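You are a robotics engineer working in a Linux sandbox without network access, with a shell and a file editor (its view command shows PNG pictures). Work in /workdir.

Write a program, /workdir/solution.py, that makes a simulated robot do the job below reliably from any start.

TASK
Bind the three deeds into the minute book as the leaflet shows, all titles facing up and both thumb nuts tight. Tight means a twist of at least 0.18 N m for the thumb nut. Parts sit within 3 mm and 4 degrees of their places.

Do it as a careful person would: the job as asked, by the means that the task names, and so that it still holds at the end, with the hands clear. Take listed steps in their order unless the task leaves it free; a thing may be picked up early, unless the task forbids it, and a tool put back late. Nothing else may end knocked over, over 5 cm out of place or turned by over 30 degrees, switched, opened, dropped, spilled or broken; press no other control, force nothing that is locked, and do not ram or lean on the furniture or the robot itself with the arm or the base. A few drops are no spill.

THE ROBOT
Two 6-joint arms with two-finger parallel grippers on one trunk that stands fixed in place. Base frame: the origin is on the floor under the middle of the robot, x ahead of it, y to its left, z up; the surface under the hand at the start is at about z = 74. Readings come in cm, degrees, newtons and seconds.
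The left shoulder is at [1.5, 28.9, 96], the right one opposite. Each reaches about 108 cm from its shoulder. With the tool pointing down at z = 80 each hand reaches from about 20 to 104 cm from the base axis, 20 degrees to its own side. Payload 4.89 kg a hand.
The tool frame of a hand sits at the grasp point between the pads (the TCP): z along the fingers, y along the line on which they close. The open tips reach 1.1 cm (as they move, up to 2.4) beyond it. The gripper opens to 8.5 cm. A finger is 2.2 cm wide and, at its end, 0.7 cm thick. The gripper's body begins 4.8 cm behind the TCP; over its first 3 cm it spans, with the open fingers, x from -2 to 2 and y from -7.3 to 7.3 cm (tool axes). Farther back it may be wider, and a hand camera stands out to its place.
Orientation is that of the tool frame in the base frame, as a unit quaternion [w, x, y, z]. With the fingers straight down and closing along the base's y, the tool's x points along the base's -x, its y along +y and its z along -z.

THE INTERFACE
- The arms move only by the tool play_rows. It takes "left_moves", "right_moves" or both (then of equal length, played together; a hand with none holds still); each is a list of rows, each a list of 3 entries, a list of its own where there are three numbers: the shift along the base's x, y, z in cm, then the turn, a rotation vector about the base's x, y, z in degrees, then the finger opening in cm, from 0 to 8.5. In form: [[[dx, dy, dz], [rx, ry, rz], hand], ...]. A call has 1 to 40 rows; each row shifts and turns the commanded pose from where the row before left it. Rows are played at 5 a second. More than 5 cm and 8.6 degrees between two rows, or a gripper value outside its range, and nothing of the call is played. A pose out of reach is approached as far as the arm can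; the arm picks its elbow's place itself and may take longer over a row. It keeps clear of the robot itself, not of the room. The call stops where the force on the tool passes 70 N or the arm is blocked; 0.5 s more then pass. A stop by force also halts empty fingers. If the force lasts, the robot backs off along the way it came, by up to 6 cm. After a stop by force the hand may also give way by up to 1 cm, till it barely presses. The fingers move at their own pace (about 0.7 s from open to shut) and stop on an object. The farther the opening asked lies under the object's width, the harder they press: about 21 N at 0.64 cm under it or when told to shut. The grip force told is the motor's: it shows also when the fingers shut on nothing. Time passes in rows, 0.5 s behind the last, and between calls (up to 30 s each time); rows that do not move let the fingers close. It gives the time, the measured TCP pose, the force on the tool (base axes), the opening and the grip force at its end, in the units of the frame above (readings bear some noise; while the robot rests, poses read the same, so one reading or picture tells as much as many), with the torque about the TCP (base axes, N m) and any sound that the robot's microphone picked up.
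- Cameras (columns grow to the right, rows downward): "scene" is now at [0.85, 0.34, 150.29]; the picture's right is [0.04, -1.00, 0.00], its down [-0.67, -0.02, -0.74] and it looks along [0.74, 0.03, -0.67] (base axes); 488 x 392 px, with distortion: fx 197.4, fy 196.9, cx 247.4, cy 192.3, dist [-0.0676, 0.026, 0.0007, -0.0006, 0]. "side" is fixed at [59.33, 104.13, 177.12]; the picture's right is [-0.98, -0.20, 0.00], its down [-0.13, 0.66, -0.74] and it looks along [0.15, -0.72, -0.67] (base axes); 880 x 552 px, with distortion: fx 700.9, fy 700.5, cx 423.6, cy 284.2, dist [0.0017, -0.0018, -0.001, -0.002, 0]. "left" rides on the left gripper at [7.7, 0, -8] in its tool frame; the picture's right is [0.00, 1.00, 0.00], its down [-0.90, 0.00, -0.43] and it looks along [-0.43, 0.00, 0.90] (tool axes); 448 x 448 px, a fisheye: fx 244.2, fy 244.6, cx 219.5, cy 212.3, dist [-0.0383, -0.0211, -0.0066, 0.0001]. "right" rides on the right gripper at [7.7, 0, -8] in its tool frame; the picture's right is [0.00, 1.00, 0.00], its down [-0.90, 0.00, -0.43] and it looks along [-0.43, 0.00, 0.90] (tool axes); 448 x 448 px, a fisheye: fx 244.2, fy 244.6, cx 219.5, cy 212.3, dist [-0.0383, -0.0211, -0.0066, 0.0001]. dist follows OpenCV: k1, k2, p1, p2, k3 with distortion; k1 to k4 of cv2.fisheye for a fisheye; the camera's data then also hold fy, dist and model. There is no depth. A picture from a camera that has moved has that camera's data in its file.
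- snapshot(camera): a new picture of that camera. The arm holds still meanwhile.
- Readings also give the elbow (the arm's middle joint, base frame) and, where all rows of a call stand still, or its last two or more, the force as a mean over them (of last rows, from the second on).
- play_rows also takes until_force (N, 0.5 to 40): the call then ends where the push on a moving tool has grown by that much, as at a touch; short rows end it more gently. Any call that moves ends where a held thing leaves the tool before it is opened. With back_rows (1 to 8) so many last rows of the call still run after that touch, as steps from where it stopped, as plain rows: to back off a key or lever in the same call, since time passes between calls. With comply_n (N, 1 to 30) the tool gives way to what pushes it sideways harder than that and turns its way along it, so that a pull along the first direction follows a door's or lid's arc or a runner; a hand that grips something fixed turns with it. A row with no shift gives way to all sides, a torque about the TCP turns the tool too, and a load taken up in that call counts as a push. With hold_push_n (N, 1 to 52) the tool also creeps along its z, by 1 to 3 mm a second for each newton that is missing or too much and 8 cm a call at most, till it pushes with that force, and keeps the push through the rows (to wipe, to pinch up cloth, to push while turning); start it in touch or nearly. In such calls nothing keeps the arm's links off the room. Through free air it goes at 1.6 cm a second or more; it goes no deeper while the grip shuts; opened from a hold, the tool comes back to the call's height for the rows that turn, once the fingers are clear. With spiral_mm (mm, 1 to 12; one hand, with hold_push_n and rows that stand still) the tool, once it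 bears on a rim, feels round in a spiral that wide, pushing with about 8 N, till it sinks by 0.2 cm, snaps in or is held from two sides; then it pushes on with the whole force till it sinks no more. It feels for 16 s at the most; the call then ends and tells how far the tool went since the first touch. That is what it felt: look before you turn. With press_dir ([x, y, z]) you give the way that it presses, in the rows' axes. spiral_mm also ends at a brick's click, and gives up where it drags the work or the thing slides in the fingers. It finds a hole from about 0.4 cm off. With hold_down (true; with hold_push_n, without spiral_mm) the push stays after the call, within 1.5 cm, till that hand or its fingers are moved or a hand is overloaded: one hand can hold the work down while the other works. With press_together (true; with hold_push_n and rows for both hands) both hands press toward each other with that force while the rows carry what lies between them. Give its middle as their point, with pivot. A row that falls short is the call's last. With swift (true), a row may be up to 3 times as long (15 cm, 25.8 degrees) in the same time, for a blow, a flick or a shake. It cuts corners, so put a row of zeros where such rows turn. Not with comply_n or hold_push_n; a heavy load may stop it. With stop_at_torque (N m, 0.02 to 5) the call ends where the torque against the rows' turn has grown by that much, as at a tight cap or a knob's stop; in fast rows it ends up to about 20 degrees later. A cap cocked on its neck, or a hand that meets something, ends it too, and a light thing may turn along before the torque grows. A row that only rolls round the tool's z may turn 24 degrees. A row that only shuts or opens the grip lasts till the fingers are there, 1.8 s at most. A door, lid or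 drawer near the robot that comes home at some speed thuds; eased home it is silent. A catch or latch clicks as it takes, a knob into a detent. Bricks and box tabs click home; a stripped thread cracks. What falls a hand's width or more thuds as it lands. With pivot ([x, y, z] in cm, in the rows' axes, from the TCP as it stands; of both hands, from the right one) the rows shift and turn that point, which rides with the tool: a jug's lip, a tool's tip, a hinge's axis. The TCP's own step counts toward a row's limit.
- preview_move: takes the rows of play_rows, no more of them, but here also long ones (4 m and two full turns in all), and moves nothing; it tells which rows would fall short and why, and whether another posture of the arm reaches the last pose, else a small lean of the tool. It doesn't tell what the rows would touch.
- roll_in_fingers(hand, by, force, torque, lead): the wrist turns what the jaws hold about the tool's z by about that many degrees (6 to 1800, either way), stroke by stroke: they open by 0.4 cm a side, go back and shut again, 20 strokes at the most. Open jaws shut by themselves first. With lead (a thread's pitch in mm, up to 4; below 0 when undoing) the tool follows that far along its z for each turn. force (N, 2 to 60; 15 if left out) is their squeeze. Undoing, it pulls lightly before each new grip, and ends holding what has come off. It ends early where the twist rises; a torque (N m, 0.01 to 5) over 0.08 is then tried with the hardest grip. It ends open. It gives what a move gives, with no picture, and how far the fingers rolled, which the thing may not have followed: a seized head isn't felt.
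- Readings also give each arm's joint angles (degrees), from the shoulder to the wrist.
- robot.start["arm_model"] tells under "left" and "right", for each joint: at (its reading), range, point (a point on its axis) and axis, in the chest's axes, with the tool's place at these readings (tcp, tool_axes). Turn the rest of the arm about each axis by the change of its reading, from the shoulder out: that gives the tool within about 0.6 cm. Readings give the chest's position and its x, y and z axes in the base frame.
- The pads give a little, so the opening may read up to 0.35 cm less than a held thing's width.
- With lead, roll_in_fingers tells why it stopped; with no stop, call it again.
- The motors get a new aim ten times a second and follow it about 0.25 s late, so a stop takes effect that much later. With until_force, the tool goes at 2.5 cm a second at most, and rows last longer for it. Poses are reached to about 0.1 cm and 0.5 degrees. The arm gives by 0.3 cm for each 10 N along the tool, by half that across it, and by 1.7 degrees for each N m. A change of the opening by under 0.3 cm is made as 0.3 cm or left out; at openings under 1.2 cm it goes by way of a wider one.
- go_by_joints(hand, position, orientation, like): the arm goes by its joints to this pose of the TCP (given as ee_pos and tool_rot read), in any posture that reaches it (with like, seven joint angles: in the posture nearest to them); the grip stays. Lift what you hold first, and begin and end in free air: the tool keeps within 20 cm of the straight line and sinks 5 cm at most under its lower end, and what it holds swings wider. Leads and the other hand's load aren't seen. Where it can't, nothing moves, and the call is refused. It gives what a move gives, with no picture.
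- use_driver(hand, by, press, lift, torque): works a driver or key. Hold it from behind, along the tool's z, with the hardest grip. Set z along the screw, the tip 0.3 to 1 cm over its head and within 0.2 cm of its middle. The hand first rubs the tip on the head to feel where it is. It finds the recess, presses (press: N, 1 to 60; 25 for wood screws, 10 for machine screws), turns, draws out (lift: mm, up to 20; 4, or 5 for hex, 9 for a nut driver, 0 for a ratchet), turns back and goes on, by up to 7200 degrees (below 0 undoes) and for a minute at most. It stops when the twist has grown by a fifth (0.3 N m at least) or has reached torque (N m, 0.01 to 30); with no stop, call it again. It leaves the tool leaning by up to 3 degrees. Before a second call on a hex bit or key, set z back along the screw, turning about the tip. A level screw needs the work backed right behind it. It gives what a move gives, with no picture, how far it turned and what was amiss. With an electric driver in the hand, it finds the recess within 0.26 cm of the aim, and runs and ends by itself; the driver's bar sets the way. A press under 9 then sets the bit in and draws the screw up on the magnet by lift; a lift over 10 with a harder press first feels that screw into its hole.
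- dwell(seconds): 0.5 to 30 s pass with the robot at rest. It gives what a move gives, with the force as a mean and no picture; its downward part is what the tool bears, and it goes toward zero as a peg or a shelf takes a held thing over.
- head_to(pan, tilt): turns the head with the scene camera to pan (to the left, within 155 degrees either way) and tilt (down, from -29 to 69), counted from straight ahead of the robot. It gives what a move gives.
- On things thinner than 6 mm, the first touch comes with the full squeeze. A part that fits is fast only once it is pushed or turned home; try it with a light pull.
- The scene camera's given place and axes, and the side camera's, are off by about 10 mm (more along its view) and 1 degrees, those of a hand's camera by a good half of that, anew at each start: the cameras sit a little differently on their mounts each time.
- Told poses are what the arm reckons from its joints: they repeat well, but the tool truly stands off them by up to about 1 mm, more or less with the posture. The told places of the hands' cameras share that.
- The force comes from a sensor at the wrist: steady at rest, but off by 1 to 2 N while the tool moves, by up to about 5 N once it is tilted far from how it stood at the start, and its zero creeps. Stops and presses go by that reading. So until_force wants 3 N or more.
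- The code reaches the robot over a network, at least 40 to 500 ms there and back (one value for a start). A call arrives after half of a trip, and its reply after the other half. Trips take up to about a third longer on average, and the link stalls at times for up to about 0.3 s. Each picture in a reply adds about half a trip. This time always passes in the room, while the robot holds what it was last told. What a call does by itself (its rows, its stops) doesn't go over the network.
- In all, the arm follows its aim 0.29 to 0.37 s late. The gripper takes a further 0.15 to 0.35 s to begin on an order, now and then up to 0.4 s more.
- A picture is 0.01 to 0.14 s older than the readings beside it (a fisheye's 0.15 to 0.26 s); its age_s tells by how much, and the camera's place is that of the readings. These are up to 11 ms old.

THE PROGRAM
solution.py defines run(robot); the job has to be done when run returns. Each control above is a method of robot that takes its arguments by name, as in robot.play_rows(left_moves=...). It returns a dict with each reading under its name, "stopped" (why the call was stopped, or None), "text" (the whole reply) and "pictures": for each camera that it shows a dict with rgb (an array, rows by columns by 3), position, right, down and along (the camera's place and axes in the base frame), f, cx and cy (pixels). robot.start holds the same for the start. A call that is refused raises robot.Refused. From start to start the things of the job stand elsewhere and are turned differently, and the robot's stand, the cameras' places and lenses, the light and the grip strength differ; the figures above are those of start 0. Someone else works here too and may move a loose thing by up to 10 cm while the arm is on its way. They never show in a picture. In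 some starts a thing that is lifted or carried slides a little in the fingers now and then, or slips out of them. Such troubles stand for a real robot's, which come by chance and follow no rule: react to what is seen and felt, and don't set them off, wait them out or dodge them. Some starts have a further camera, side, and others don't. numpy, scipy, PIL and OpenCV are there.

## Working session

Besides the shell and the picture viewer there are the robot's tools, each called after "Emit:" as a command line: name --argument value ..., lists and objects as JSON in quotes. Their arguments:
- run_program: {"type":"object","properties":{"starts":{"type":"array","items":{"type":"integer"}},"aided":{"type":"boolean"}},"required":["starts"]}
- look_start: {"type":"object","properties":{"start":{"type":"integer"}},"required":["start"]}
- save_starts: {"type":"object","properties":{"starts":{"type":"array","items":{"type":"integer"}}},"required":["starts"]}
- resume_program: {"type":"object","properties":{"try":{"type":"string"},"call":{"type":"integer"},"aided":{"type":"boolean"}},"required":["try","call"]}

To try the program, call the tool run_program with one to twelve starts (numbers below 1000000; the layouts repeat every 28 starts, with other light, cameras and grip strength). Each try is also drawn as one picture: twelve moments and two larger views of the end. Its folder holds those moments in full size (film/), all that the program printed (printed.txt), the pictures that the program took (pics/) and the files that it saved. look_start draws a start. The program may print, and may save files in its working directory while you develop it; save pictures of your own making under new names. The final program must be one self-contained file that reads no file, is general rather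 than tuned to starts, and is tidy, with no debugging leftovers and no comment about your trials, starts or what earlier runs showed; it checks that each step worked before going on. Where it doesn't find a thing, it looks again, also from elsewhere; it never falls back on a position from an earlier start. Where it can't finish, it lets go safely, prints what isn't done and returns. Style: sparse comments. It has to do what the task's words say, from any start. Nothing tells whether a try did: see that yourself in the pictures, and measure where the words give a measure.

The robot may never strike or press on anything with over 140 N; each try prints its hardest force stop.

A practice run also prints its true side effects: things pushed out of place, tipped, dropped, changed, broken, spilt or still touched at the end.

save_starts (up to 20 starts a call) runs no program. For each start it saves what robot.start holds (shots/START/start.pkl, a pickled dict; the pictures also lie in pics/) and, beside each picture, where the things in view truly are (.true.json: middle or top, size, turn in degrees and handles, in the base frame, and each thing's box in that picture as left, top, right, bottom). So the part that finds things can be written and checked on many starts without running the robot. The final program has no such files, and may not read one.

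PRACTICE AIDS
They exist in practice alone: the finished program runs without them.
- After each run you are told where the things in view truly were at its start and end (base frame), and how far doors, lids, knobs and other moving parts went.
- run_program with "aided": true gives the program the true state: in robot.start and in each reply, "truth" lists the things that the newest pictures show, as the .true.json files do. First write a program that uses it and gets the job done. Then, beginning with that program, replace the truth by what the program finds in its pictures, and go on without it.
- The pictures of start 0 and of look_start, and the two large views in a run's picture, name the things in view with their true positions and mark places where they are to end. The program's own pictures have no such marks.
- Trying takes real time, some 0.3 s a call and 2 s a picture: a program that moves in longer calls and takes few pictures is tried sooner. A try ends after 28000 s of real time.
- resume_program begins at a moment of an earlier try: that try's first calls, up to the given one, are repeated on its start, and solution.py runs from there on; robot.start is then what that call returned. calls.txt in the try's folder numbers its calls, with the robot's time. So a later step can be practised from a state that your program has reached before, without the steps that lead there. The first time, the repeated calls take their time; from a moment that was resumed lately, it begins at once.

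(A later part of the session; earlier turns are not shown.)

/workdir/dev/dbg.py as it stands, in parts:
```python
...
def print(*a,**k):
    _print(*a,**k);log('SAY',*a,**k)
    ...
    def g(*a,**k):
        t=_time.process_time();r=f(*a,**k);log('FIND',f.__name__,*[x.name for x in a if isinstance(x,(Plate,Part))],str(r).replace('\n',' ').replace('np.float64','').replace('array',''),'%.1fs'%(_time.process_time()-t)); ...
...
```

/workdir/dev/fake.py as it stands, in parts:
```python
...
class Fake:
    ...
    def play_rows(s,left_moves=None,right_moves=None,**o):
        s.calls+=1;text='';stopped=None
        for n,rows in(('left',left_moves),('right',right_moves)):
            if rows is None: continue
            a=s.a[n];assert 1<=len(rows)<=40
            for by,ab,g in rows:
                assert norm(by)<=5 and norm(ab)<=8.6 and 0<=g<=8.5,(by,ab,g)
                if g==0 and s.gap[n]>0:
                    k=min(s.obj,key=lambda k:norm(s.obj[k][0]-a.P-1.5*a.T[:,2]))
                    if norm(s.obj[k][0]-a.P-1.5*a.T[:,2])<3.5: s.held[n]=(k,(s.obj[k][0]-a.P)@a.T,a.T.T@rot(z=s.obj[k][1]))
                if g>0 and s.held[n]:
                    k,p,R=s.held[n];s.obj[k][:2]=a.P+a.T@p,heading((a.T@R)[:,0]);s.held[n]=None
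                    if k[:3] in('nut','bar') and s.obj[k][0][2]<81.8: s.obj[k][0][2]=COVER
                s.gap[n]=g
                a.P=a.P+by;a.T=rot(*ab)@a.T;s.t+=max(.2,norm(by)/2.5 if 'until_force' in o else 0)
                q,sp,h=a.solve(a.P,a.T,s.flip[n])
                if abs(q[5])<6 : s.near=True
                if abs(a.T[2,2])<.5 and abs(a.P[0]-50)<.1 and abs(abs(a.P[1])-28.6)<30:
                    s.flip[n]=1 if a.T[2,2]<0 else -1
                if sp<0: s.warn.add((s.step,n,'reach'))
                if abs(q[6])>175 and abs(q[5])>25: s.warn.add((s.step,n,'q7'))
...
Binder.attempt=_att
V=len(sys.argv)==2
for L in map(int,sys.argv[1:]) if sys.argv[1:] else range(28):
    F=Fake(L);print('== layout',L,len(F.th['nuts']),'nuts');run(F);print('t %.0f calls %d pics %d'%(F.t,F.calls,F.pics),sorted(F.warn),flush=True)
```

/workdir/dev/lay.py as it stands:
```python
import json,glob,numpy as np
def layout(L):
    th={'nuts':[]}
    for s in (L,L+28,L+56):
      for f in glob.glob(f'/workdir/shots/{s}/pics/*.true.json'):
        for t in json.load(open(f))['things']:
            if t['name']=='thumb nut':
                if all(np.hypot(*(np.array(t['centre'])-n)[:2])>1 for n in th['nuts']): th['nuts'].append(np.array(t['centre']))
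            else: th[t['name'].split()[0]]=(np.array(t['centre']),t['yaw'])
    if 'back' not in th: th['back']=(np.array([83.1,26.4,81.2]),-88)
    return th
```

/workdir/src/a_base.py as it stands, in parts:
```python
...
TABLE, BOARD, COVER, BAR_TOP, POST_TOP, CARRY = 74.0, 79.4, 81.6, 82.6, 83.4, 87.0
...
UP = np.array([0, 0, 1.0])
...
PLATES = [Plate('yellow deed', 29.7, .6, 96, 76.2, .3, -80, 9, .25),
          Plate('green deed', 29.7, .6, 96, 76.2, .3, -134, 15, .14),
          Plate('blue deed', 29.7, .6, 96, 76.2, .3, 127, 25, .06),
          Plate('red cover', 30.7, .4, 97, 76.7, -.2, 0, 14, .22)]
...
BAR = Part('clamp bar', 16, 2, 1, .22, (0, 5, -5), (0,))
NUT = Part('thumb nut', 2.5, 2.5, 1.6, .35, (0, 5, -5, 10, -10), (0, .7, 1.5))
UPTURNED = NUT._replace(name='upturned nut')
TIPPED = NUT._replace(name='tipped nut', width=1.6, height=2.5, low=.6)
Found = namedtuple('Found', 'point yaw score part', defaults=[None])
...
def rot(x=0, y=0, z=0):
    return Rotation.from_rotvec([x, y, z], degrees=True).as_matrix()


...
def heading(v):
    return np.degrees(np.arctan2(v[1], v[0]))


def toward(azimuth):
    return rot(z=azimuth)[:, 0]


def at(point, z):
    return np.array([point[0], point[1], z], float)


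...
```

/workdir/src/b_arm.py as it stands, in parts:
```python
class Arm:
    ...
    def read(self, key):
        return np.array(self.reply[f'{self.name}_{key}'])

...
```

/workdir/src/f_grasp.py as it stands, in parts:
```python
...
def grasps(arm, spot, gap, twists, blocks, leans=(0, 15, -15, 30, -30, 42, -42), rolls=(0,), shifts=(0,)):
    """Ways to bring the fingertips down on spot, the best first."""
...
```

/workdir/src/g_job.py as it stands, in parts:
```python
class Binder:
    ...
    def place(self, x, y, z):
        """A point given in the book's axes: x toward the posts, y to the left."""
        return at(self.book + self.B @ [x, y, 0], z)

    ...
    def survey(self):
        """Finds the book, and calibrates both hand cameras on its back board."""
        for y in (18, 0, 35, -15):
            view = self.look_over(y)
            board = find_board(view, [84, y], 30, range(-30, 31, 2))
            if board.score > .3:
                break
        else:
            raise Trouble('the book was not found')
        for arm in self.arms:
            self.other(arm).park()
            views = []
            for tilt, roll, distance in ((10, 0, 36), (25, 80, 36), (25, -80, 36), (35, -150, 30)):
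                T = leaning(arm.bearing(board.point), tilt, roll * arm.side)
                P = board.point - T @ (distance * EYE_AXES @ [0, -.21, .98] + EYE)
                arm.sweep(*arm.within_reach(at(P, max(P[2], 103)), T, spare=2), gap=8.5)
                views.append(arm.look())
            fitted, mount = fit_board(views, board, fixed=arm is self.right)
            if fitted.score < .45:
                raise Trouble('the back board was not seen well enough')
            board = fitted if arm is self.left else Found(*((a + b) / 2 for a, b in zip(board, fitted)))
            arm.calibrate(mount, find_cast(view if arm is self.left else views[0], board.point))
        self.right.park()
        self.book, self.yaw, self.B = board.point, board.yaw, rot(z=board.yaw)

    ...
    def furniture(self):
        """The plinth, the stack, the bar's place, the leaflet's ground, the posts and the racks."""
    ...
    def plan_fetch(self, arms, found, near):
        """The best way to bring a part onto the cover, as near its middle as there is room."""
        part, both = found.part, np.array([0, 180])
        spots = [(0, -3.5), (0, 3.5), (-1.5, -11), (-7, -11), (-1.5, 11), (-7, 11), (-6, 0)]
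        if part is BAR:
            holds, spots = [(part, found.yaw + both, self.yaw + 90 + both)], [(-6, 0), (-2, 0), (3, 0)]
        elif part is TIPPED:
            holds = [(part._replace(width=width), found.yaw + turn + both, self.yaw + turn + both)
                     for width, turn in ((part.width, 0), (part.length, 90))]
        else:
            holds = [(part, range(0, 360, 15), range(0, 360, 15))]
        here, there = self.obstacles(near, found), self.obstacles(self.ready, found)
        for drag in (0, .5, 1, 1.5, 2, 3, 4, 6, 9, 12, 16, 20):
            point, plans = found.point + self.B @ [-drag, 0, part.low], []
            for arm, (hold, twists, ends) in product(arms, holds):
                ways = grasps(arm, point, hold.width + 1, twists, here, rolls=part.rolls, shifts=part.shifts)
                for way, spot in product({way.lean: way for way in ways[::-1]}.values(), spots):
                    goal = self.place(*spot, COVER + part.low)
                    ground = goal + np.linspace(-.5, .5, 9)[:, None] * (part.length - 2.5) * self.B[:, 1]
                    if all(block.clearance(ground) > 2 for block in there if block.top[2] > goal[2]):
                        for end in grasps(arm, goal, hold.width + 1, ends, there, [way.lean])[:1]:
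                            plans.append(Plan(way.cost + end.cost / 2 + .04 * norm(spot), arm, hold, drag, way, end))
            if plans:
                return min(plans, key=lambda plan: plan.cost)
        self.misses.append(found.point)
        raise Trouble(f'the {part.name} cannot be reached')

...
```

```bash
cd /workdir && sed -i 's/zip(board, fitted)/zip(board[:3], fitted)/' src/g_job.py && time python3 dev/fake.py 0 && nproc && time (for L in $(seq 0 27); do echo $L $L; done | xargs -P 8 -L1 sh -c 'python3 dev/fake.py $0 $1 | head -2' )
```

```text
== layout 0 2 nuts
    survey 43s cpu 0.1
    lay yellow deed 67s cpu 0.2
    lay green deed 59s cpu 0.2
    lay blue deed 60s cpu 0.2
    lay red cover 59s cpu 0.2
  take thumb nut left tilt 0 roll 0 room 3.8;  take thumb nut right tilt 0 roll 0 room 1.3;    gather 62s cpu 3.5
the clamp bar cannot be reached; trying again
no clamp bar was found; trying again
the clamp bar cannot be reached; trying again
no clamp bar was found; trying again
the clamp bar cannot be reached; no more tries
Not done: fit the clamp bar, tighten the right nut, tighten the left nut, clear the hands
t 458 calls 173 pics 55 []
2
== layout 3 2 nuts
The deeds are bound and both nuts are tight.
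== layout 0 2 nuts
the clamp bar cannot be reached; trying again
== layout 1 2 nuts
The deeds are bound and both nuts are tight.
== layout 5 2 nuts
The deeds are bound and both nuts are tight.
== layout 2 2 nuts
 DRAG clamp bar left 1.5;The deeds are bound and both nuts are tight.
== layout 7 2 nuts
The deeds are bound and both nuts are tight.
== layout 6 2 nuts
The deeds are bound and both nuts are tight.
== layout 4 2 nuts
The deeds are bound and both nuts are tight.
== layout 8 2 nuts
The deeds are bound and both nuts are tight.
== layout 10 2 nuts
The deeds are bound and both nuts are tight.
== layout 9 2 nuts
 DRAG clamp bar left 1.5;The deeds are bound and both nuts are tight.
== layout 12 2 nuts
The deeds are bound and both nuts are tight.
== layout 11 2 nuts
 DRAG clamp bar left 1.0;The deeds are bound and both nuts are tight.
== layout 14 2 nuts
The deeds are bound and both nuts are tight.
== layout 13 2 nuts
 DRAG clamp bar left 1.5;The deeds are bound and both nuts are tight.
== layout 15 2 nuts
the clamp bar cannot be reached; trying again
== layout 20 2 nuts
The deeds are bound and both nuts are tight.
== layout 16 2 nuts
The deeds are bound and both nuts are tight.
== layout 18 2 nuts
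The deeds are bound and both nuts are tight.
== layout 19 2 nuts
 DRAG clamp bar left 1.0;The deeds are bound and both nuts are tight.
== layout 17 2 nuts
 DRAG clamp bar left 3.5;The deeds are bound and both nuts are tight.
== layout 21 2 nuts
The deeds are bound and both nuts are tight.
== layout 22 2 nuts
 DRAG clamp bar left 2.0;The deeds are bound and both nuts are tight.
== layout 23 2 nuts
The deeds are bound and both nuts are tight.
== layout 25 2 nuts
The deeds are bound and both nuts are tight.
== layout 24 2 nuts
the clamp bar cannot be reached; trying again
== layout 26 2 nuts
 DRAG clamp bar right 1.0;The deeds are bound and both nuts are tight.
== layout 27 2 nuts
 DRAG clamp bar left 2.0;The deeds are bound and both nuts are tight.
real	0m5.704s
user	0m5.879s
sys	0m0.028s
Traceback (most recent call last):
  File "/workdir/dev/fake.py", line 94, in <module>
    F=Fake(L);print('== layout',L,len(F.th['nuts']),'nuts');run(F);print('t %.0f calls %d pics %d'%(F.t,F.calls,F.pics),sorted(F.warn),flush=True)
                                                                   ~~~~~^^^^^^^^^^^^^^^^^^^^^^^^^^^^^^^^^^^^^^^^^^^^^^^^^^^^^^^^^^^^^^^^^^^^^^^^^^
BrokenPipeError: [Errno 32] Broken pipe
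Exception ignored on flushing sys.stdout:
BrokenPipeError: [Errno 32] Broken pipe
Traceback (most recent call last):
  File "/workdir/dev/fake.py", line 94, in <module>
    F=Fake(L);print('== layout',L,len(F.th['nuts']),'nuts');run(F);print('t %.0f calls %d pics %d'%(F.t,F.calls,F.pics),sorted(F.warn),flush=True)
                                                                   ~~~~~^^^^^^^^^^^^^^^^^^^^^^^^^^^^^^^^^^^^^^^^^^^^^^^^^^^^^^^^^^^^^^^^^^^^^^^^^^
BrokenPipeError: [Errno 32] Broken pipe
Exception ignored on flushing sys.stdout:
BrokenPipeError: [Errno 32] Broken pipe
Traceback (most recent call last):
  File "/workdir/dev/fake.py", line 94, in <module>
    F=Fake(L);print('== layout',L,len(F.th['nuts']),'nuts');run(F);print('t %.0f calls %d pics %d'%(F.t,F.calls,F.pics),sorted(F.warn),flush=True)
                                                                   ~~~~~^^^^^^^^^^^^^^^^^^^^^^^^^^^^^^^^^^^^^^^^^^^^^^^^^^^^^^^^^^^^^^^^^^^^^^^^^^
BrokenPipeError: [Errno 32] Broken pipe
Exception ignored on flushing sys.stdout:
BrokenPipeError: [Errno 32] Broken pipe
Traceback (most recent call last):
  File "/workdir/dev/fake.py", line 94, in <module>
    F=Fake(L);print('== layout',L,len(F.th['nuts']),'nuts');run(F);print('t %.0f calls %d pics %d'%(F.t,F.calls,F.pics),sorted(F.warn),flush=True)
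                                                                   ~~~~~^^^^^^^^^^^^^^^^^^^^^^^^^^^^^^^^^^^^^^^^^^^^^^^^^^^^^^^^^^^^^^^^^^^^^^^^^^
BrokenPipeError: [Errno 32] Broken pipe
Exception ignored on flushing sys.stdout:
BrokenPipeError: [Errno 32] Broken pipe
Traceback (most recent call last):
  File "/workdir/dev/fake.py", line 94, in <module>
    F=Fake(L);print('== layout',L,len(F.th['nuts']),'nuts');run(F);print('t %.0f calls %d pics %d'%(F.t,F.calls,F.pics),sorted(F.warn),flush=True)
                                                                   ~~~~~^^^^^^^^^^^^^^^^^^^^^^^^^^^^^^^^^^^^^^^^^^^^^^^^^^^^^^^^^^^^^^^^^^^^^^^^^^
BrokenPipeError: [Errno 32] Broken pipe
Exception ignored on flushing sys.stdout:
BrokenPipeError: [Errno 32] Broken pipe
Traceback (most recent call last):
  File "/workdir/dev/fake.py", line 94, in <module>
    F=Fake(L);print('== layout',L,len(F.th['nuts']),'nuts');run(F);print('t %.0f calls %d pics %d'%(F.t,F.calls,F.pics),sorted(F.warn),flush=True)
                                                                   ~~~~~^^^^^^^^^^^^^^^^^^^^^^^^^^^^^^^^^^^^^^^^^^^^^^^^^^^^^^^^^^^^^^^^^^^^^^^^^^
BrokenPipeError: [Errno 32] Broken pipe
Exception ignored on flushing sys.stdout:
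BrokenPipeError: [Errno 32] Broken pipe
Traceback (most recent call last):
  File "/workdir/dev/fake.py", line 94, in <module>
    F=Fake(L);print('== layout',L,len(F.th['nuts']),'nuts');run(F);print('t %.0f calls %d pics %d'%(F.t,F.calls,F.pics),sorted(F.warn),flush=True)
                                                                   ~~~~~^^^^^^^^^^^^^^^^^^^^^^^^^^^^^^^^^^^^^^^^^^^^^^^^^^^^^^^^^^^^^^^^^^^^^^^^^^
BrokenPipeError: [Errno 32] Broken pipe
Exception ignored on flushing sys.stdout:
BrokenPipeError: [Errno 32] Broken pipe
Traceback (most recent call last):
  File "/workdir/dev/fake.py", line 94, in <module>
    F=Fake(L);print('== layout',L,len(F.th['nuts']),'nuts');run(F);print('t %.0f calls %d pics %d'%(F.t,F.calls,F.pics),sorted(F.warn),flush=True)
                                                                   ~~~~~^^^^^^^^^^^^^^^^^^^^^^^^^^^^^^^^^^^^^^^^^^^^^^^^^^^^^^^^^^^^^^^^^^^^^^^^^^
BrokenPipeError: [Errno 32] Broken pipe
Exception ignored on flushing sys.stdout:
BrokenPipeError: [Errno 32] Broken pipe
Traceback (most recent call last):
  File "/workdir/dev/fake.py", line 94, in <module>
    F=Fake(L);print('== layout',L,len(F.th['nuts']),'nuts');run(F);print('t %.0f calls %d pics %d'%(F.t,F.calls,F.pics),sorted(F.warn),flush=True)
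                                                                   ~~~~~^^^^^^^^^^^^^^^^^^^^^^^^^^^^^^^^^^^^^^^^^^^^^^^^^^^^^^^^^^^^^^^^^^^^^^^^^^
BrokenPipeError: [Errno 32] Broken pipe
Exception ignored on flushing sys.stdout:
BrokenPipeError: [Errno 32] Broken pipe
Traceback (most recent call last):
  File "/workdir/dev/fake.py", line 94, in <module>
    F=Fake(L);print('== layout',L,len(F.th['nuts']),'nuts');run(F);print('t %.0f calls %d pics %d'%(F.t,F.calls,F.pics),sorted(F.warn),flush=True)
                                                                   ~~~~~^^^^^^^^^^^^^^^^^^^^^^^^^^^^^^^^^^^^^^^^^^^^^^^^^^^^^^^^^^^^^^^^^^^^^^^^^^
BrokenPipeError: [Errno 32] Broken pipe
Exception ignored on flushing sys.stdout:
BrokenPipeError: [Errno 32] Broken pipe
Traceback (most recent call last):
  File "/workdir/dev/fake.py", line 94, in <module>
    F=Fake(L);print('== layout',L,len(F.th['nuts']),'nuts');run(F);print('t %.0f calls %d pics %d'%(F.t,F.calls,F.pics),sorted(F.warn),flush=True)
                                                                   ~~~~~^^^^^^^^^^^^^^^^^^^^^^^^^^^^^^^^^^^^^^^^^^^^^^^^^^^^^^^^^^^^^^^^^^^^^^^^^^
BrokenPipeError: [Errno 32] Broken pipe
Exception ignored on flushing sys.stdout:
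BrokenPipeError: [Errno 32] Broken pipe
Traceback (most recent call last):
  File "/workdir/dev/fake.py", line 94, in <module>
    F=Fake(L);print('== layout',L,len(F.th['nuts']),'nuts');run(F);print('t %.0f calls %d pics %d'%(F.t,F.calls,F.pics),sorted(F.warn),flush=True)
                                                                   ~~~~~^^^^^^^^^^^^^^^^^^^^^^^^^^^^^^^^^^^^^^^^^^^^^^^^^^^^^^^^^^^^^^^^^^^^^^^^^^
BrokenPipeError: [Errno 32] Broken pipe
Exception ignored on flushing sys.stdout:
BrokenPipeError: [Errno 32] Broken pipe
Traceback (most recent call last):
  File "/workdir/dev/fake.py", line 94, in <module>
    F=Fake(L);print('== layout',L,len(F.th['nuts']),'nuts');run(F);print('t %.0f calls %d pics %d'%(F.t,F.calls,F.pics),sorted(F.warn),flush=True)
                                                                   ~~~~~^^^^^^^^^^^^^^^^^^^^^^^^^^^^^^^^^^^^^^^^^^^^^^^^^^^^^^^^^^^^^^^^^^^^^^^^^^
BrokenPipeError: [Errno 32] Broken pipe
Exception ignored on flushing sys.stdout:
BrokenPipeError: [Errno 32] Broken pipe
Traceback (most recent call last):
  File "/workdir/dev/fake.py", line 94, in <module>
    F=Fake(L);print('== layout',L,len(F.th['nuts']),'nuts');run(F);print('t %.0f calls %d pics %d'%(F.t,F.calls,F.pics),sorted(F.warn),flush=True)
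                                                                   ~~~~~^^^^^^^^^^^^^^^^^^^^^^^^^^^^^^^^^^^^^^^^^^^^^^^^^^^^^^^^^^^^^^^^^^^^^^^^^^
BrokenPipeError: [Errno 32] Broken pipe
Exception ignored on flushing sys.stdout:
BrokenPipeError: [Errno 32] Broken pipe
Traceback (most recent call last):
  File "/workdir/dev/fake.py", line 94, in <module>
    F=Fake(L);print('== layout',L,len(F.th['nuts']),'nuts');run(F);print('t %.0f calls %d pics %d'%(F.t,F.calls,F.pics),sorted(F.warn),flush=True)
                                                                   ~~~~~^^^^^^^^^^^^^^^^^^^^^^^^^^^^^^^^^^^^^^^^^^^^^^^^^^^^^^^^^^^^^^^^^^^^^^^^^^
BrokenPipeError: [Errno 32] Broken pipe
Exception ignored on flushing sys.stdout:
BrokenPipeError: [Errno 32] Broken pipe
Traceback (most recent call last):
  File "/workdir/dev/fake.py", line 94, in <module>
    F=Fake(L);print('== layout',L,len(F.th['nuts']),'nuts');run(F);print('t %.0f calls %d pics %d'%(F.t,F.calls,F.pics),sorted(F.warn),flush=True)
                                                                   ~~~~~^^^^^^^^^^^^^^^^^^^^^^^^^^^^^^^^^^^^^^^^^^^^^^^^^^^^^^^^^^^^^^^^^^^^^^^^^^
BrokenPipeError: [Errno 32] Broken pipe
Exception ignored on flushing sys.stdout:
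BrokenPipeError: [Errno 32] Broken pipe
Traceback (most recent call last):
  File "/workdir/dev/fake.py", line 94, in <module>
    F=Fake(L);print('== layout',L,len(F.th['nuts']),'nuts');run(F);print('t %.0f calls %d pics %d'%(F.t,F.calls,F.pics),sorted(F.warn),flush=True)
                                                                   ~~~~~^^^^^^^^^^^^^^^^^^^^^^^^^^^^^^^^^^^^^^^^^^^^^^^^^^^^^^^^^^^^^^^^^^^^^^^^^^
BrokenPipeError: [Errno 32] Broken pipe
Exception ignored on flushing sys.stdout:
BrokenPipeError: [Errno 32] Broken pipe
Traceback (most recent call last):
  File "/workdir/dev/fake.py", line 94, in <module>
    F=Fake(L);print('== layout',L,len(F.th['nuts']),'nuts');run(F);print('t %.0f calls %d pics %d'%(F.t,F.calls,F.pics),sorted(F.warn),flush=True)
                                                                   ~~~~~^^^^^^^^^^^^^^^^^^^^^^^^^^^^^^^^^^^^^^^^^^^^^^^^^^^^^^^^^^^^^^^^^^^^^^^^^^
BrokenPipeError: [Errno 32] Broken pipe
Exception ignored on flushing sys.stdout:
BrokenPipeError: [Errno 32] Broken pipe
Traceback (most recent call last):
  File "/workdir/dev/fake.py", line 94, in <module>
    F=Fake(L);print('== layout',L,len(F.th['nuts']),'nuts');run(F);print('t %.0f calls %d pics %d'%(F.t,F.calls,F.pics),sorted(F.warn),flush=True)
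                                                                   ~~~~~^^^^^^^^^^^^^^^^^^^^^^^^^^^^^^^^^^^^^^^^^^^^^^^^^^^^^^^^^^^^^^^^^^^^^^^^^^
BrokenPipeError: [Errno 32] Broken pipe
Exception ignored on flushing sys.stdout:
BrokenPipeError: [Errno 32] Broken pipe
Traceback (most recent call last):
  File "/workdir/dev/fake.py", line 94, in <module>
    F=Fake(L);print('== layout',L,len(F.th['nuts']),'nuts');run(F);print('t %.0f calls %d pics %d'%(F.t,F.calls,F.pics),sorted(F.warn),flush=True)
                                                                   ~~~~~^^^^^^^^^^^^^^^^^^^^^^^^^^^^^^^^^^^^^^^^^^^^^^^^^^^^^^^^^^^^^^^^^^^^^^^^^^
BrokenPipeError: [Errno 32] Broken pipe
Exception ignored on flushing sys.stdout:
BrokenPipeError: [Errno 32] Broken pipe
Traceback (most recent call last):
  File "/workdir/dev/fake.py", line 94, in <module>
    F=Fake(L);print('== layout',L,len(F.th['nuts']),'nuts');run(F);print('t %.0f calls %d pics %d'%(F.t,F.calls,F.pics),sorted(F.warn),flush=True)
                                                                   ~~~~~^^^^^^^^^^^^^^^^^^^^^^^^^^^^^^^^^^^^^^^^^^^^^^^^^^^^^^^^^^^^^^^^^^^^^^^^^^
BrokenPipeError: [Errno 32] Broken pipe
Exception ignored on flushing sys.stdout:
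BrokenPipeError: [Errno 32] Broken pipe
Traceback (most recent call last):
  File "/workdir/dev/fake.py", line 94, in <module>
    F=Fake(L);print('== layout',L,len(F.th['nuts']),'nuts');run(F);print('t %.0f calls %d pics %d'%(F.t,F.calls,F.pics),sorted(F.warn),flush=True)
                                                                   ~~~~~^^^^^^^^^^^^^^^^^^^^^^^^^^^^^^^^^^^^^^^^^^^^^^^^^^^^^^^^^^^^^^^^^^^^^^^^^^
BrokenPipeError: [Errno 32] Broken pipe
Exception ignored on flushing sys.stdout:
BrokenPipeError: [Errno 32] Broken pipe
Traceback (most recent call last):
  File "/workdir/dev/fake.py", line 94, in <module>
    F=Fake(L);print('== layout',L,len(F.th['nuts']),'nuts');run(F);print('t %.0f calls %d pics %d'%(F.t,F.calls,F.pics),sorted(F.warn),flush=True)
                                                                   ~~~~~^^^^^^^^^^^^^^^^^^^^^^^^^^^^^^^^^^^^^^^^^^^^^^^^^^^^^^^^^^^^^^^^^^^^^^^^^^
BrokenPipeError: [Errno 32] Broken pipe
Exception ignored on flushing sys.stdout:
BrokenPipeError: [Errno 32] Broken pipe
Traceback (most recent call last):
  File "/workdir/dev/fake.py", line 94, in <module>
    F=Fake(L);print('== layout',L,len(F.th['nuts']),'nuts');run(F);print('t %.0f calls %d pics %d'%(F.t,F.calls,F.pics),sorted(F.warn),flush=True)
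                                                                   ~~~~~^^^^^^^^^^^^^^^^^^^^^^^^^^^^^^^^^^^^^^^^^^^^^^^^^^^^^^^^^^^^^^^^^^^^^^^^^^
BrokenPipeError: [Errno 32] Broken pipe
Exception ignored on flushing sys.stdout:
BrokenPipeError: [Errno 32] Broken pipe
Traceback (most recent call last):
  File "/workdir/dev/fake.py", line 94, in <module>
    F=Fake(L);print('== layout',L,len(F.th['nuts']),'nuts');run(F);print('t %.0f calls %d pics %d'%(F.t,F.calls,F.pics),sorted(F.warn),flush=True)
                                                                   ~~~~~^^^^^^^^^^^^^^^^^^^^^^^^^^^^^^^^^^^^^^^^^^^^^^^^^^^^^^^^^^^^^^^^^^^^^^^^^^
BrokenPipeError: [Errno 32] Broken pipe
Exception ignored on flushing sys.stdout:
BrokenPipeError: [Errno 32] Broken pipe
Traceback (most recent call last):
  File "/workdir/dev/fake.py", line 94, in <module>
    F=Fake(L);print('== layout',L,len(F.th['nuts']),'nuts');run(F);print('t %.0f calls %d pics %d'%(F.t,F.calls,F.pics),sorted(F.warn),flush=True)
                                                                   ~~~~~^^^^^^^^^^^^^^^^^^^^^^^^^^^^^^^^^^^^^^^^^^^^^^^^^^^^^^^^^^^^^^^^^^^^^^^^^^
BrokenPipeError: [Errno 32] Broken pipe
Exception ignored on flushing sys.stdout:
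BrokenPipeError: [Errno 32] Broken pipe
Traceback (most recent call last):
  File "/workdir/dev/fake.py", line 94, in <module>
    F=Fake(L);print('== layout',L,len(F.th['nuts']),'nuts');run(F);print('t %.0f calls %d pics %d'%(F.t,F.calls,F.pics),sorted(F.warn),flush=True)
                                                                   ~~~~~^^^^^^^^^^^^^^^^^^^^^^^^^^^^^^^^^^^^^^^^^^^^^^^^^^^^^^^^^^^^^^^^^^^^^^^^^^
BrokenPipeError: [Errno 32] Broken pipe
Exception ignored on flushing sys.stdout:
BrokenPipeError: [Errno 32] Broken pipe
Traceback (most recent call last):
  File "/workdir/dev/fake.py", line 94, in <module>
    F=Fake(L);print('== layout',L,len(F.th['nuts']),'nuts');run(F);print('t %.0f calls %d pics %d'%(F.t,F.calls,F.pics),sorted(F.warn),flush=True)
                                                                   ~~~~~^^^^^^^^^^^^^^^^^^^^^^^^^^^^^^^^^^^^^^^^^^^^^^^^^^^^^^^^^^^^^^^^^^^^^^^^^^
BrokenPipeError: [Errno 32] Broken pipe
Exception ignored on flushing sys.stdout:
BrokenPipeError: [Errno 32] Broken pipe

real	3m30.064s
user	6m52.858s
sys	0m1.412s
```

```bash
cd /workdir && grep -n "def plan_fetch" -A32 w/src_032/g_job.py | cut -c1-190; grep -n "def grasps" -A22 w/src_032/f_grasp.py | cut -c1-190; cat > /tmp/t.py <<'E'
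import sys
sys.argv=['x','0','0']
src=open('/workdir/dev/fake.py').read().split("V=len(sys.argv)")[0]
exec(src);V=False
for L in (0,15,24):
    F=Fake(L);j=Binder(F);j.book,j.yaw,j.B=F.book,F.yaw,rot(z=F.yaw)
    for p in PLATES:
        c,y,_=F.obj[p.name];j.racks.setdefault('l' if ((c-F.book)@j.B)[1]>0 else 'r',{})[p.name]=Found(c,y,1)
    c,y,_=F.obj['bar'];print(L,F.book,F.yaw,(c-F.book)@j.B,y-F.yaw)
    for arm in j.arms:
      for drag in (0,2,6):
        w=grasps(arm,c+j.B@[-drag,0,.22],3,y+np.array([0,180]),j.furniture(),rolls=BAR.rolls)
        print(arm.name,drag,[(round(g.twist),g.lean,round(g.cost,2)) for g in w])
      print('  ends',[(round(g.twist),g.lean,round(g.cost,2)) for g in grasps(arm,j.place(-6,0,COVER+.22),3,j.yaw+90+np.array([0,180]),j.furniture())])
E
python3 /tmp/t.py
```

```text
270:    def plan_fetch(self, arms, part, found, blocks):
271-        """How far a part has to be dragged clear, then the best arm, grip and set-down to bring it onto the cover."""
272-        if part is BAR:
273-            twists, ends, spots = (found.yaw, found.yaw + 180), (self.yaw + 90, self.yaw - 90), [(-4, 0)]
274-        else:
275-            twists = ends = range(0, 360, 15)
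276-            spots = [spot for spot in ((-1.5, -11), (-7, -11), (-1.5, 11), (-7, 11)) if spot not in self.used]
277-        furniture, gap, plans = self.furniture(), part.width + 1, []
278-        for by in (0, .5, 1, 1.5, 2, 3, 4, 6, 9, 12, 16, 20):
279-            for arm in arms:
280-                point, tried = found.point + self.B @ [-by, 0, part.low], set()
281-                for cost, twist, lean, P, T in grasps(arm, point, gap, twists, furniture + blocks, rolls=part.rolls, shifts=part.shifts):
282-                    for spot in spots if lean not in tried else ():
283-                        for more, _, _, Q, U in grasps(arm, self.place(*spot, COVER + part.low), gap, ends, furniture[2:], [lean])[:1]:
284-                            plans.append((cost + more / 2, by, arm, twist, (P, T), (Q, U), spot))
285-                    tried.add(lean)
286-            if plans:
287-                return min(plans, key=lambda plan: plan[0])[1:]
288-        self.misses.append(found.point)
289-        raise Trouble(f'the {part.name} cannot be reached')
290-
291-    def drag(self, arm, part, found, by):
292-        """Draws a part toward the robot under the shut fingertips."""
293-        top, way = found.point + part.height * UP, -by * self.B[:, 0]
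294-        poses = grasps(arm, top, 0, self.yaw + np.array([0, 90, -90]), self.furniture())
295-        if not poses:
296-            raise Trouble(f'the {part.name} cannot be dragged clear')
297-        P, T = poses[0][3:]
298-        arm.sweep(at(P, CARRY + 2.5), T, gap=.1)
299-        arm.travel((at(P, CARRY), T))
300-        if 0 < arm.touch(P - .5 * UP, force=4) < .9:
301-            arm.move((arm.P - .1 * UP, T), (arm.P - .1 * UP + way, T), step=.4)
302-        arm.rise(CARRY + 2.5)
37:def grasps(arm, spot, gap, twists, blocks, leans=(0, 15, -15, 30, -30, 42, -42), rolls=(0,), shifts=(0,)):
38-    """Ways to bring the fingertips down on spot, as (cost, twist, lean, P, T), the best first."""
39-    shape, ways = gripper_shape(gap), []
40-    for twist, lean in product(twists, leans):
41-        for roll, shift in product(rolls, shifts):
42-            T = rot(z=twist) @ rot(y=-lean) @ rot(x=roll) @ DOWN
43-            P = pinch(spot - shift * np.sign(lean) * toward(twist), T, gap)
44-            joints, spare, _ = arm.solve(P, T)
45-            if arm.spare(at(P, CARRY + 2.5), T) < .6 or abs(joints[6]) > 150 or not 40 < joints[5] < 140:
46-                continue
47-            room = min(block.clearance(P + shape @ T.T) for block in blocks)
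48-            if room > .4:
49-                cost = 3 * max(0, 1.3 - room) + .01 * abs(lean) + .1 * abs(roll) + shift + .003 * abs(joints[6]) + .1 * max(0, 5 - spare)
50-                ways.append((cost, twist, lean, P, T))
51-            if not -2 < room < 1.3:
52-                break
53-    return sorted(ways, key=lambda way: way[0])
54-
55-
0 [86.4  4.  79.4] -5.0 [-19.5   7.1  -5.4] -90.0
left 0 [(-95, 0, np.float64(0.24)), (85, 0, np.float64(0.3)), (-95, -15, np.float64(0.38)), (-95, 15, np.float64(0.41)), (85, -15, np.float64(0.43)), (85, 15, np.float64(0.46)), (-95, -30, np.float64(0.51)), (85, -30, np.float64(0.56)), (85, 30, np.float64(0.63)), (-95, -42, np.float64(1.11)), (85, -42, np.float64(1.18)), (85, 42, np.float64(1.27)), (-95, 30, np.float64(1.56)), (-95, -42, np.float64(1.66)), (85, -42, np.float64(1.72)), (-95, 30, np.float64(1.73)), (85, 42, np.float64(1.83)), (-95, 30, np.float64(2.48)), (-95, 42, np.float64(3.75))]
left 2 [(-95, 0, np.float64(0.24)), (85, 0, np.float64(0.3)), (-95, -15, np.float64(0.38)), (-95, 15, np.float64(0.41)), (85, -15, np.float64(0.43)), (85, 15, np.float64(0.46)), (-95, -30, np.float64(0.5)), (85, -30, np.float64(0.56)), (-95, 30, np.float64(0.58)), (-95, -42, np.float64(0.6)), (85, 30, np.float64(0.64)), (85, -42, np.float64(0.67)), (-95, 42, np.float64(0.71)), (85, 42, np.float64(0.78))]
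left 6 [(-95, 0, np.float64(0.24)), (85, 0, np.float64(0.3)), (-95, -15, np.float64(0.37)), (-95, 15, np.float64(0.41)), (85, -15, np.float64(0.43)), (85, 15, np.float64(0.47)), (-95, -30, np.float64(0.5)), (85, -30, np.float64(0.56)), (-95, 30, np.float64(0.58)), (-95, -42, np.float64(0.6)), (85, 30, np.float64(0.64)), (85, -42, np.float64(0.66)), (-95, 42, np.float64(0.72)), (85, 42, np.float64(0.78))]
  ends [(265, 0, np.float64(0.23)), (85, 0, np.float64(0.31)), (265, -15, np.float64(0.37)), (265, 15, np.float64(0.39)), (85, -15, np.float64(0.45)), (85, 15, np.float64(0.47)), (265, 30, np.float64(0.56)), (85, -30, np.float64(0.58)), (265, 42, np.float64(0.69)), (85, -42, np.float64(0.69)), (265, -30, np.float64(0.69)), (85, 30, np.float64(0.83))]
right 0 [(85, 0, np.float64(0.16)), (85, -15, np.float64(0.3)), (85, 15, np.float64(0.32)), (-95, 0, np.float64(0.38)), (85, 30, np.float64(0.47)), (-95, -15, np.float64(0.52)), (-95, 15, np.float64(0.54)), (-95, -30, np.float64(0.67)), (85, 42, np.float64(1.08)), (-95, -42, np.float64(1.3)), (85, 42, np.float64(1.65)), (-95, -42, np.float64(1.85))]
right 2 [(85, 0, np.float64(0.16)), (85, -15, np.float64(0.29)), (85, 15, np.float64(0.31)), (-95, 0, np.float64(0.38)), (85, 30, np.float64(0.47)), (-95, -15, np.float64(0.53)), (-95, 15, np.float64(0.55)), (85, 42, np.float64(0.59)), (-95, -30, np.float64(0.67)), (-95, -42, np.float64(0.79)), (85, -30, np.float64(1.14)), (-95, 30, np.float64(1.43))]
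right 6 [(85, 0, np.float64(0.15)), (85, -15, np.float64(0.29)), (85, 15, np.float64(0.31)), (-95, 0, np.float64(0.39)), (85, 30, np.float64(0.46)), (-95, -15, np.float64(0.53)), (-95, 15, np.float64(0.55)), (85, -30, np.float64(0.57)), (85, 42, np.float64(0.58)), (-95, -30, np.float64(0.68)), (-95, -42, np.float64(0.8)), (-95, 30, np.float64(0.87))]
  ends [(85, 0, np.float64(0.29)), (85, 15, np.float64(0.34)), (265, 0, np.float64(0.46)), (265, -15, np.float64(0.5)), (85, 30, np.float64(0.5)), (85, 42, np.float64(0.62)), (265, -30, np.float64(0.64)), (265, -42, np.float64(0.76))]
15 [82.8 12.1 79.4] 1.0 [-15.   11.7  -5.4] -78.0
left 0 []
left 2 [(-77, 42, np.float64(1.59)), (103, -42, np.float64(1.63)), (-77, 30, np.float64(1.89)), (103, -30, np.float64(1.95)), (-77, 15, np.float64(2.48)), (103, -15, np.float64(2.56)), (-77, 42, np.float64(2.58)), (103, -42, np.float64(2.59)), (-77, 30, np.float64(2.72)), (103, -30, np.float64(2.76)), (-77, 0, np.float64(2.78)), (103, 0, np.float64(2.89))]
left 6 [(-77, 0, np.float64(0.22)), (103, 0, np.float64(0.32)), (-77, -15, np.float64(0.35)), (-77, 15, np.float64(0.38)), (103, -15, np.float64(0.46)), (-77, -30, np.float64(0.47)), (103, 15, np.float64(0.49)), (-77, 30, np.float64(0.55)), (103, -30, np.float64(0.59)), (103, 30, np.float64(0.67)), (-77, 42, np.float64(0.69)), (103, -42, np.float64(0.69)), (-77, -42, np.float64(1.07)), (103, 42, np.float64(1.31)), (-77, -42, np.float64(2.46)), (103, 42, np.float64(2.71))]
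  ends [(271, 0, np.float64(0.23)), (91, 0, np.float64(0.31)), (271, -15, np.float64(0.36)), (271, 15, np.float64(0.39)), (91, -15, np.float64(0.45)), (91, 15, np.float64(0.48)), (271, -30, np.float64(0.49)), (271, 30, np.float64(0.55)), (91, -30, np.float64(0.59)), (271, -42, np.float64(0.59)), (91, 30, np.float64(0.65)), (271, 42, np.float64(0.69)), (91, -42, np.float64(0.69)), (91, 42, np.float64(0.79))]
right 0 []
right 2 [(103, 0, np.float64(2.75)), (-77, 0, np.float64(2.91))]
right 6 [(103, 0, np.float64(0.19)), (103, 15, np.float64(0.35)), (-77, 0, np.float64(0.35)), (-77, -15, np.float64(0.49)), (103, 30, np.float64(0.5)), (103, -15, np.float64(0.54)), (-77, -30, np.float64(0.64)), (-77, 15, np.float64(0.74)), (103, 42, np.float64(1.11)), (-77, -42, np.float64(1.27)), (103, 42, np.float64(2.52)), (-77, -42, np.float64(2.65))]
  ends [(91, 15, np.float64(0.35)), (91, 0, np.float64(0.42)), (271, -15, np.float64(0.49)), (91, 30, np.float64(0.5)), (271, 0, np.float64(0.58)), (91, 42, np.float64(0.62)), (271, -30, np.float64(0.64)), (271, -42, np.float64(0.76))]
24 [85.3 11.6 79.4] 0.0 [-16.9  -8.9  -5.4] -77.0
left 0 [(-77, 42, np.float64(1.55)), (103, -42, np.float64(1.75)), (-77, 30, np.float64(2.0)), (103, -30, np.float64(2.2)), (-77, 15, np.float64(2.52)), (103, -15, np.float64(2.72)), (-77, 30, np.float64(2.83)), (103, -30, np.float64(3.0)), (-77, 0, np.float64(3.07)), (-77, 42, np.float64(3.15)), (103, 0, np.float64(3.28)), (103, -42, np.float64(3.32))]
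left 2 [(-77, 15, np.float64(0.32)), (-77, 0, np.float64(0.38)), (-77, 30, np.float64(0.48)), (103, -15, np.float64(0.52)), (103, 0, np.float64(0.59)), (-77, 42, np.float64(0.6)), (103, -30, np.float64(0.66)), (-77, 0, np.float64(0.66)), (103, -42, np.float64(0.78)), (-77, -15, np.float64(0.8)), (103, 0, np.float64(0.88)), (103, 15, np.float64(1.04)), (-77, -15, np.float64(1.47)), (103, 15, np.float64(1.71)), (103, 0, np.float64(2.75))]
left 6 [(-77, 0, np.float64(0.16)), (-77, -15, np.float64(0.3)), (-77, 15, np.float64(0.32)), (103, 0, np.float64(0.38)), (-77, -30, np.float64(0.43)), (-77, 30, np.float64(0.48)), (103, -15, np.float64(0.52)), (-77, -42, np.float64(0.53)), (103, 15, np.float64(0.54)), (-77, 42, np.float64(0.6)), (103, -30, np.float64(0.66)), (103, 30, np.float64(0.71)), (103, -42, np.float64(0.78)), (103, 42, np.float64(0.85))]
  ends [(270, 0, np.float64(0.23)), (90, 0, np.float64(0.31)), (270, -15, np.float64(0.37)), (270, 15, np.float64(0.39)), (90, -15, np.float64(0.45)), (90, 15, np.float64(0.47)), (270, -30, np.float64(0.5)), (270, 30, np.float64(0.56)), (90, -30, np.float64(0.58)), (90, 30, np.float64(0.64)), (270, -42, np.float64(0.67)), (270, 42, np.float64(0.69)), (90, -42, np.float64(0.69)), (90, 42, np.float64(0.86))]
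right 0 [(103, -42, np.float64(1.57)), (-77, 42, np.float64(1.74)), (103, -30, np.float64(2.03)), (-77, 30, np.float64(2.17)), (103, -15, np.float64(2.57)), (-77, 15, np.float64(2.67)), (103, -30, np.float64(2.84)), (-77, 30, np.float64(2.99)), (103, 0, np.float64(3.14)), (103, -42, np.float64(3.14)), (-77, 0, np.float64(3.22)), (-77, 42, np.float64(3.32))]
right 2 [(103, -15, np.float64(0.37)), (103, 0, np.float64(0.45)), (-77, 15, np.float64(0.47)), (103, -30, np.float64(0.49)), (-77, 0, np.float64(0.53)), (103, -42, np.float64(0.59)), (-77, 30, np.float64(0.65)), (103, 0, np.float64(0.73)), (-77, 42, np.float64(0.79)), (-77, 0, np.float64(0.81)), (103, 15, np.float64(0.89)), (-77, -15, np.float64(0.95)), (103, 15, np.float64(1.57)), (-77, -15, np.float64(1.62)), (103, 0, np.float64(2.61))]
right 6 [(103, 0, np.float64(0.23)), (-77, 0, np.float64(0.31)), (103, -15, np.float64(0.36)), (103, 15, np.float64(0.39)), (-77, -15, np.float64(0.45)), (-77, 15, np.float64(0.48)), (103, -30, np.float64(0.49)), (103, 30, np.float64(0.55)), (-77, -30, np.float64(0.59)), (103, -42, np.float64(0.59)), (-77, 30, np.float64(0.65)), (103, 42, np.float64(0.69)), (-77, -42, np.float64(0.69)), (-77, 42, np.float64(0.79))]
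  ends [(90, 15, np.float64(0.38)), (90, 30, np.float64(0.5)), (270, -15, np.float64(0.53)), (90, 42, np.float64(0.62)), (270, -30, np.float64(0.64)), (270, -42, np.float64(0.76))]
```

```bash
cd /workdir && python3 - <<'E'
s=open('src/g_job.py').read()
s=s.replace("(-1.5, 11), (-7, 11), (-6, 0)]","(-1.5, 11), (-7, 11)]").replace("[(-6, 0), (-2, 0), (3, 0)]","[(-6, 0), (-1, 0), (4, 0)]")
open('src/g_job.py','w').write(s)
s=open('dev/fake.py').read()
s=s.replace("""s.held[n]=(k,(s.obj[k][0]-a.P)@a.T,a.T.T@rot(z=s.obj[k][1]))""","""
                        kind=s.kind.get(k,NUT);mid=kind.height/2*UP*(k[:3]=='nut')
                        hole=-UP if kind is NUT else UP if kind is UPTURNED else toward(s.obj[k][1]+90)
                        if k[:3]=='nut': s.obj[k][2]=1.6 if abs(hole@a.T[:,1])>.7 else 2.5
                        s.held[n]=(k,(s.obj[k][0]+mid-a.P)@a.T,a.T.T@rot(z=s.obj[k][1]),hole@a.T)""")
s=s.replace("""k,p,R=s.held[n];""","""k,p,R,hole=s.held[n];""")
s=s.replace("""                    if k[:3] in('nut','bar') and s.obj[k][0][2]<81.8: s.obj[k][0][2]=COVER""","""                    if k[:3]=='nut':
                        hole=a.T@hole;s.kind[k]=NUT if hole[2]<-.7 else UPTURNED if hole[2]>.7 else TIPPED
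                        if .25<abs(hole[2])<.95: s.warn.add((s.step,'nut askew'))
                        s.obj[k][1]=heading(hole)-90 if s.kind[k] is TIPPED else 0;s.obj[k][0][2]-=s.kind[k].height/2
                        if V: print(' put',s.kind[k].name,(s.obj[k][0]-s.book)@rot(z=s.yaw),round(s.obj[k][1]-s.yaw))
                    if k[:3] in('nut','bar') and s.obj[k][0][2]<81.8: s.obj[k][0][2]=COVER""")
s=s.replace("""V=len(sys.argv)==2
for L in map(int,sys.argv[1:]) if sys.argv[1:] else range(28):
    F=Fake(L);""","""V=len(sys.argv)==2
import os
for L in map(int,sys.argv[1:]) if sys.argv[1:] else range(28):
    F=Fake(L%28);g=np.random.default_rng(L)
    if L>=28:
        F.kind={'nut0':TIPPED,'nut1':UPTURNED};F.obj['nut0'][1]=g.uniform(0,360)
    if L>=56:
        F.obj['nut0'][0]=at(F.book+rot(z=F.yaw)@[g.uniform(-10,6.5),g.uniform(-14,14),0],COVER)
    """)
open('dev/fake.py','w').write(s)
E
time python3 dev/fake.py 28; time python3 dev/fake.py 56
```

```text
== layout 28 2 nuts
    survey 43s cpu 0.1
    lay yellow deed 67s cpu 0.2
    lay green deed 59s cpu 0.3
    lay blue deed 60s cpu 0.2
    lay red cover 59s cpu 0.2
  take tipped nut left tilt 0 roll 0 room 3.8; put tipped nut [0.  3.5 1.9] -180
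  take upturned nut right tilt 15 roll 0 room 1.5; put upturned nut [ 0.  -3.5  1.9] 5
    gather 67s cpu 3.1
  take clamp bar right tilt 0 roll 0 room 1.9;  take clamp bar left tilt 0 roll 0 room 0.2;  take clamp bar left tilt nan roll 0 room 0.2;  take clamp bar left tilt nan roll 0 room 0.2;  take clamp bar left tilt nan roll 0 room 0.2;  take clamp bar left tilt nan roll 0 room 0.2;  take clamp bar left tilt nan roll 0 room 0.2;the clamp bar could not be laid ready; trying again
  take clamp bar left tilt 0 roll 0 room 0.2;  take clamp bar left tilt 0 roll 0 room 0.2;  take clamp bar left tilt 0 roll 0 room 0.2;  take clamp bar left tilt 0 roll 0 room 0.2;  take clamp bar left tilt 0 roll 0 room 0.2;  take clamp bar left tilt 0 roll 0 room 0.2;  take clamp bar left tilt 0 roll 0 room 0.2;the clamp bar could not be laid ready; trying again
  take clamp bar left tilt 0 roll 0 room 0.2;  take clamp bar left tilt 0 roll 0 room 0.2;  take clamp bar left tilt 0 roll 0 room 0.2;  take clamp bar left tilt 0 roll 0 room 0.2;  take clamp bar left tilt 0 roll 0 room 0.2;  take clamp bar left tilt 0 roll 0 room 0.2;  take clamp bar left tilt 0 roll 0 room 0.2;the clamp bar could not be laid ready; trying again
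  take clamp bar left tilt 0 roll 0 room 0.2;  take clamp bar left tilt 0 roll 0 room 0.2;  take clamp bar left tilt 0 roll 0 room 0.2;  take clamp bar left tilt 0 roll 0 room 0.2;  take clamp bar left tilt 0 roll 0 room 0.2;  take clamp bar left tilt 0 roll 0 room 0.2;  take clamp bar left tilt 0 roll 0 room 0.2;the clamp bar could not be laid ready; trying again
  take clamp bar left tilt 0 roll 0 room 0.2;  take clamp bar left tilt nan roll 0 room 0.2;  take clamp bar left tilt 0 roll 0 room 0.2;  take clamp bar left tilt 0 roll 0 room 0.2;  take clamp bar left tilt 0 roll 0 room 0.2;  take clamp bar left tilt 0 roll 0 room 0.2;  take clamp bar left tilt 0 roll 0 room 0.2;the clamp bar could not be laid ready; no more tries
Not done: fit the clamp bar, tighten the right nut, tighten the left nut, clear the hands
t 1393 calls 569 pics 138 []
== layout 56 2 nuts
    survey 43s cpu 0.1
    lay yellow deed 67s cpu 0.2
    lay green deed 59s cpu 0.3
    lay blue deed 60s cpu 0.2
    lay red cover 59s cpu 0.2
  take upturned nut right tilt 15 roll 0 room 1.5; put upturned nut [ 0.  -3.5  1.9] 5
    gather 44s cpu 2.0
  take clamp bar right tilt 0 roll 0 room 1.9;  take clamp bar left tilt 55 roll -0 room 0.3;    fit_bar 77s cpu 0.2
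  take tipped nut left tilt 0 roll 0 room 0.6; put tipped nut [0.  3.5 1.9] -180
  take tipped nut left tilt 0 roll 0 room 0.6; put tipped nut [0.  3.5 1.9] -180
  take tipped nut left tilt 0 roll 0 room 0.6; put tipped nut [0.  3.5 1.9] -180
  take tipped nut left tilt 0 roll 0 room 0.6; put tipped nut [0.  3.5 1.9] -180
  take tipped nut left tilt 0 roll 0 room 0.6; put tipped nut [0.  3.5 1.9] -180
  take tipped nut left tilt 0 roll 0 room 0.6; put tipped nut [0.  3.5 1.9] -180
  take tipped nut left tilt 0 roll 0 room 0.6; put tipped nut [0.  3.5 1.9] -180
the thumb nut could not be laid ready; trying again
  take tipped nut left tilt 0 roll 0 room 0.6; put tipped nut [0.  3.5 1.9] -180
  take tipped nut left tilt 0 roll 0 room 0.6; put tipped nut [0.  3.5 1.9] -180
  take tipped nut left tilt 0 roll 0 room 0.6; put tipped nut [0.  3.5 1.9] -180
  take tipped nut left tilt 0 roll 0 room 0.6; put tipped nut [0.  3.5 1.9] -180
  take tipped nut left tilt 0 roll 0 room 0.6; put tipped nut [0.  3.5 1.9] -180
  take tipped nut left tilt 0 roll 0 room 0.6; put tipped nut [0.  3.5 1.9] -180
  take tipped nut left tilt 0 roll 0 room 0.6; put tipped nut [0.  3.5 1.9] -180
the thumb nut could not be laid ready; trying again
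  take tipped nut left tilt 0 roll 0 room 0.6; put tipped nut [0.  3.5 1.9] -180
  take tipped nut left tilt 0 roll 0 room 0.6; put tipped nut [0.  3.5 1.9] -180
  take tipped nut left tilt nan roll 0 room 0.6; put tipped nut [0.  3.5 1.9] -180
  take tipped nut left tilt 0 roll 0 room 0.6; put tipped nut [0.  3.5 1.9] -180
  take tipped nut left tilt 0 roll 0 room 0.6; put tipped nut [0.  3.5 1.9] -180
  take tipped nut left tilt 0 roll 0 room 0.6; put tipped nut [0.  3.5 1.9] -180
  take tipped nut left tilt 0 roll 0 room 0.6; put tipped nut [0.  3.5 1.9] -180
the thumb nut could not be laid ready; trying again
  take tipped nut left tilt 0 roll 0 room 0.6; put tipped nut [0.  3.5 1.9] -180
  take tipped nut left tilt 0 roll 0 room 0.6; put tipped nut [0.  3.5 1.9] -180
  take tipped nut left tilt 0 roll 0 room 0.6; put tipped nut [0.  3.5 1.9] -180
  take tipped nut left tilt nan roll 0 room 0.6; put tipped nut [0.  3.5 1.9] -180
  take tipped nut left tilt 0 roll 0 room 0.6; put tipped nut [0.  3.5 1.9] -180
  take tipped nut left tilt 0 roll 0 room 0.6; put tipped nut [0.  3.5 1.9] -180
  take tipped nut left tilt nan roll 0 room 0.6; put tipped nut [0.  3.5 1.9] -180
the thumb nut could not be laid ready; trying again
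  take tipped nut left tilt 0 roll 0 room 0.6; put tipped nut [0.  3.5 1.9] -180
  take tipped nut left tilt 0 roll 0 room 0.6; put tipped nut [0.  3.5 1.9] -180
  take tipped nut left tilt 0 roll 0 room 0.6; put tipped nut [0.  3.5 1.9] -180
  take tipped nut left tilt 0 roll 0 room 0.6; put tipped nut [0.  3.5 1.9] -180
  take tipped nut left tilt 0 roll 0 room 0.6; put tipped nut [0.  3.5 1.9] -180
  take tipped nut left tilt 0 roll 0 room 0.6; put tipped nut [0.  3.5 1.9] -180
  take tipped nut left tilt 0 roll 0 room 0.6; put tipped nut [0.  3.5 1.9] -180
the thumb nut could not be laid ready; no more tries
Not done: tighten the right nut, tighten the left nut, clear the hands
t 1077 calls 594 pics 148 []/workdir/dev/fake.py:85: RuntimeWarning: invalid value encountered in arccos
  if V: print('  take',part.name,arm.name,'tilt %.0f roll %.0f room %.1f'%(np.degrees(np.arccos(-T[2,2])),np.degrees(np.arcsin(T[2,1])),min(b.clearance(P+gripper_shape(part.width+1)@T.T) for b in s.furniture())),end=';')

real	0m7.986s
user	0m8.135s
sys	0m0.052s
/workdir/dev/fake.py:85: RuntimeWarning: invalid value encountered in arccos
  if V: print('  take',part.name,arm.name,'tilt %.0f roll %.0f room %.1f'%(np.degrees(np.arccos(-T[2,2])),np.degrees(np.arcsin(T[2,1])),min(b.clearance(P+gripper_shape(part.width+1)@T.T) for b in s.furniture())),end=';')

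real	0m41.402s
user	0m41.567s
sys	0m0.032s
```

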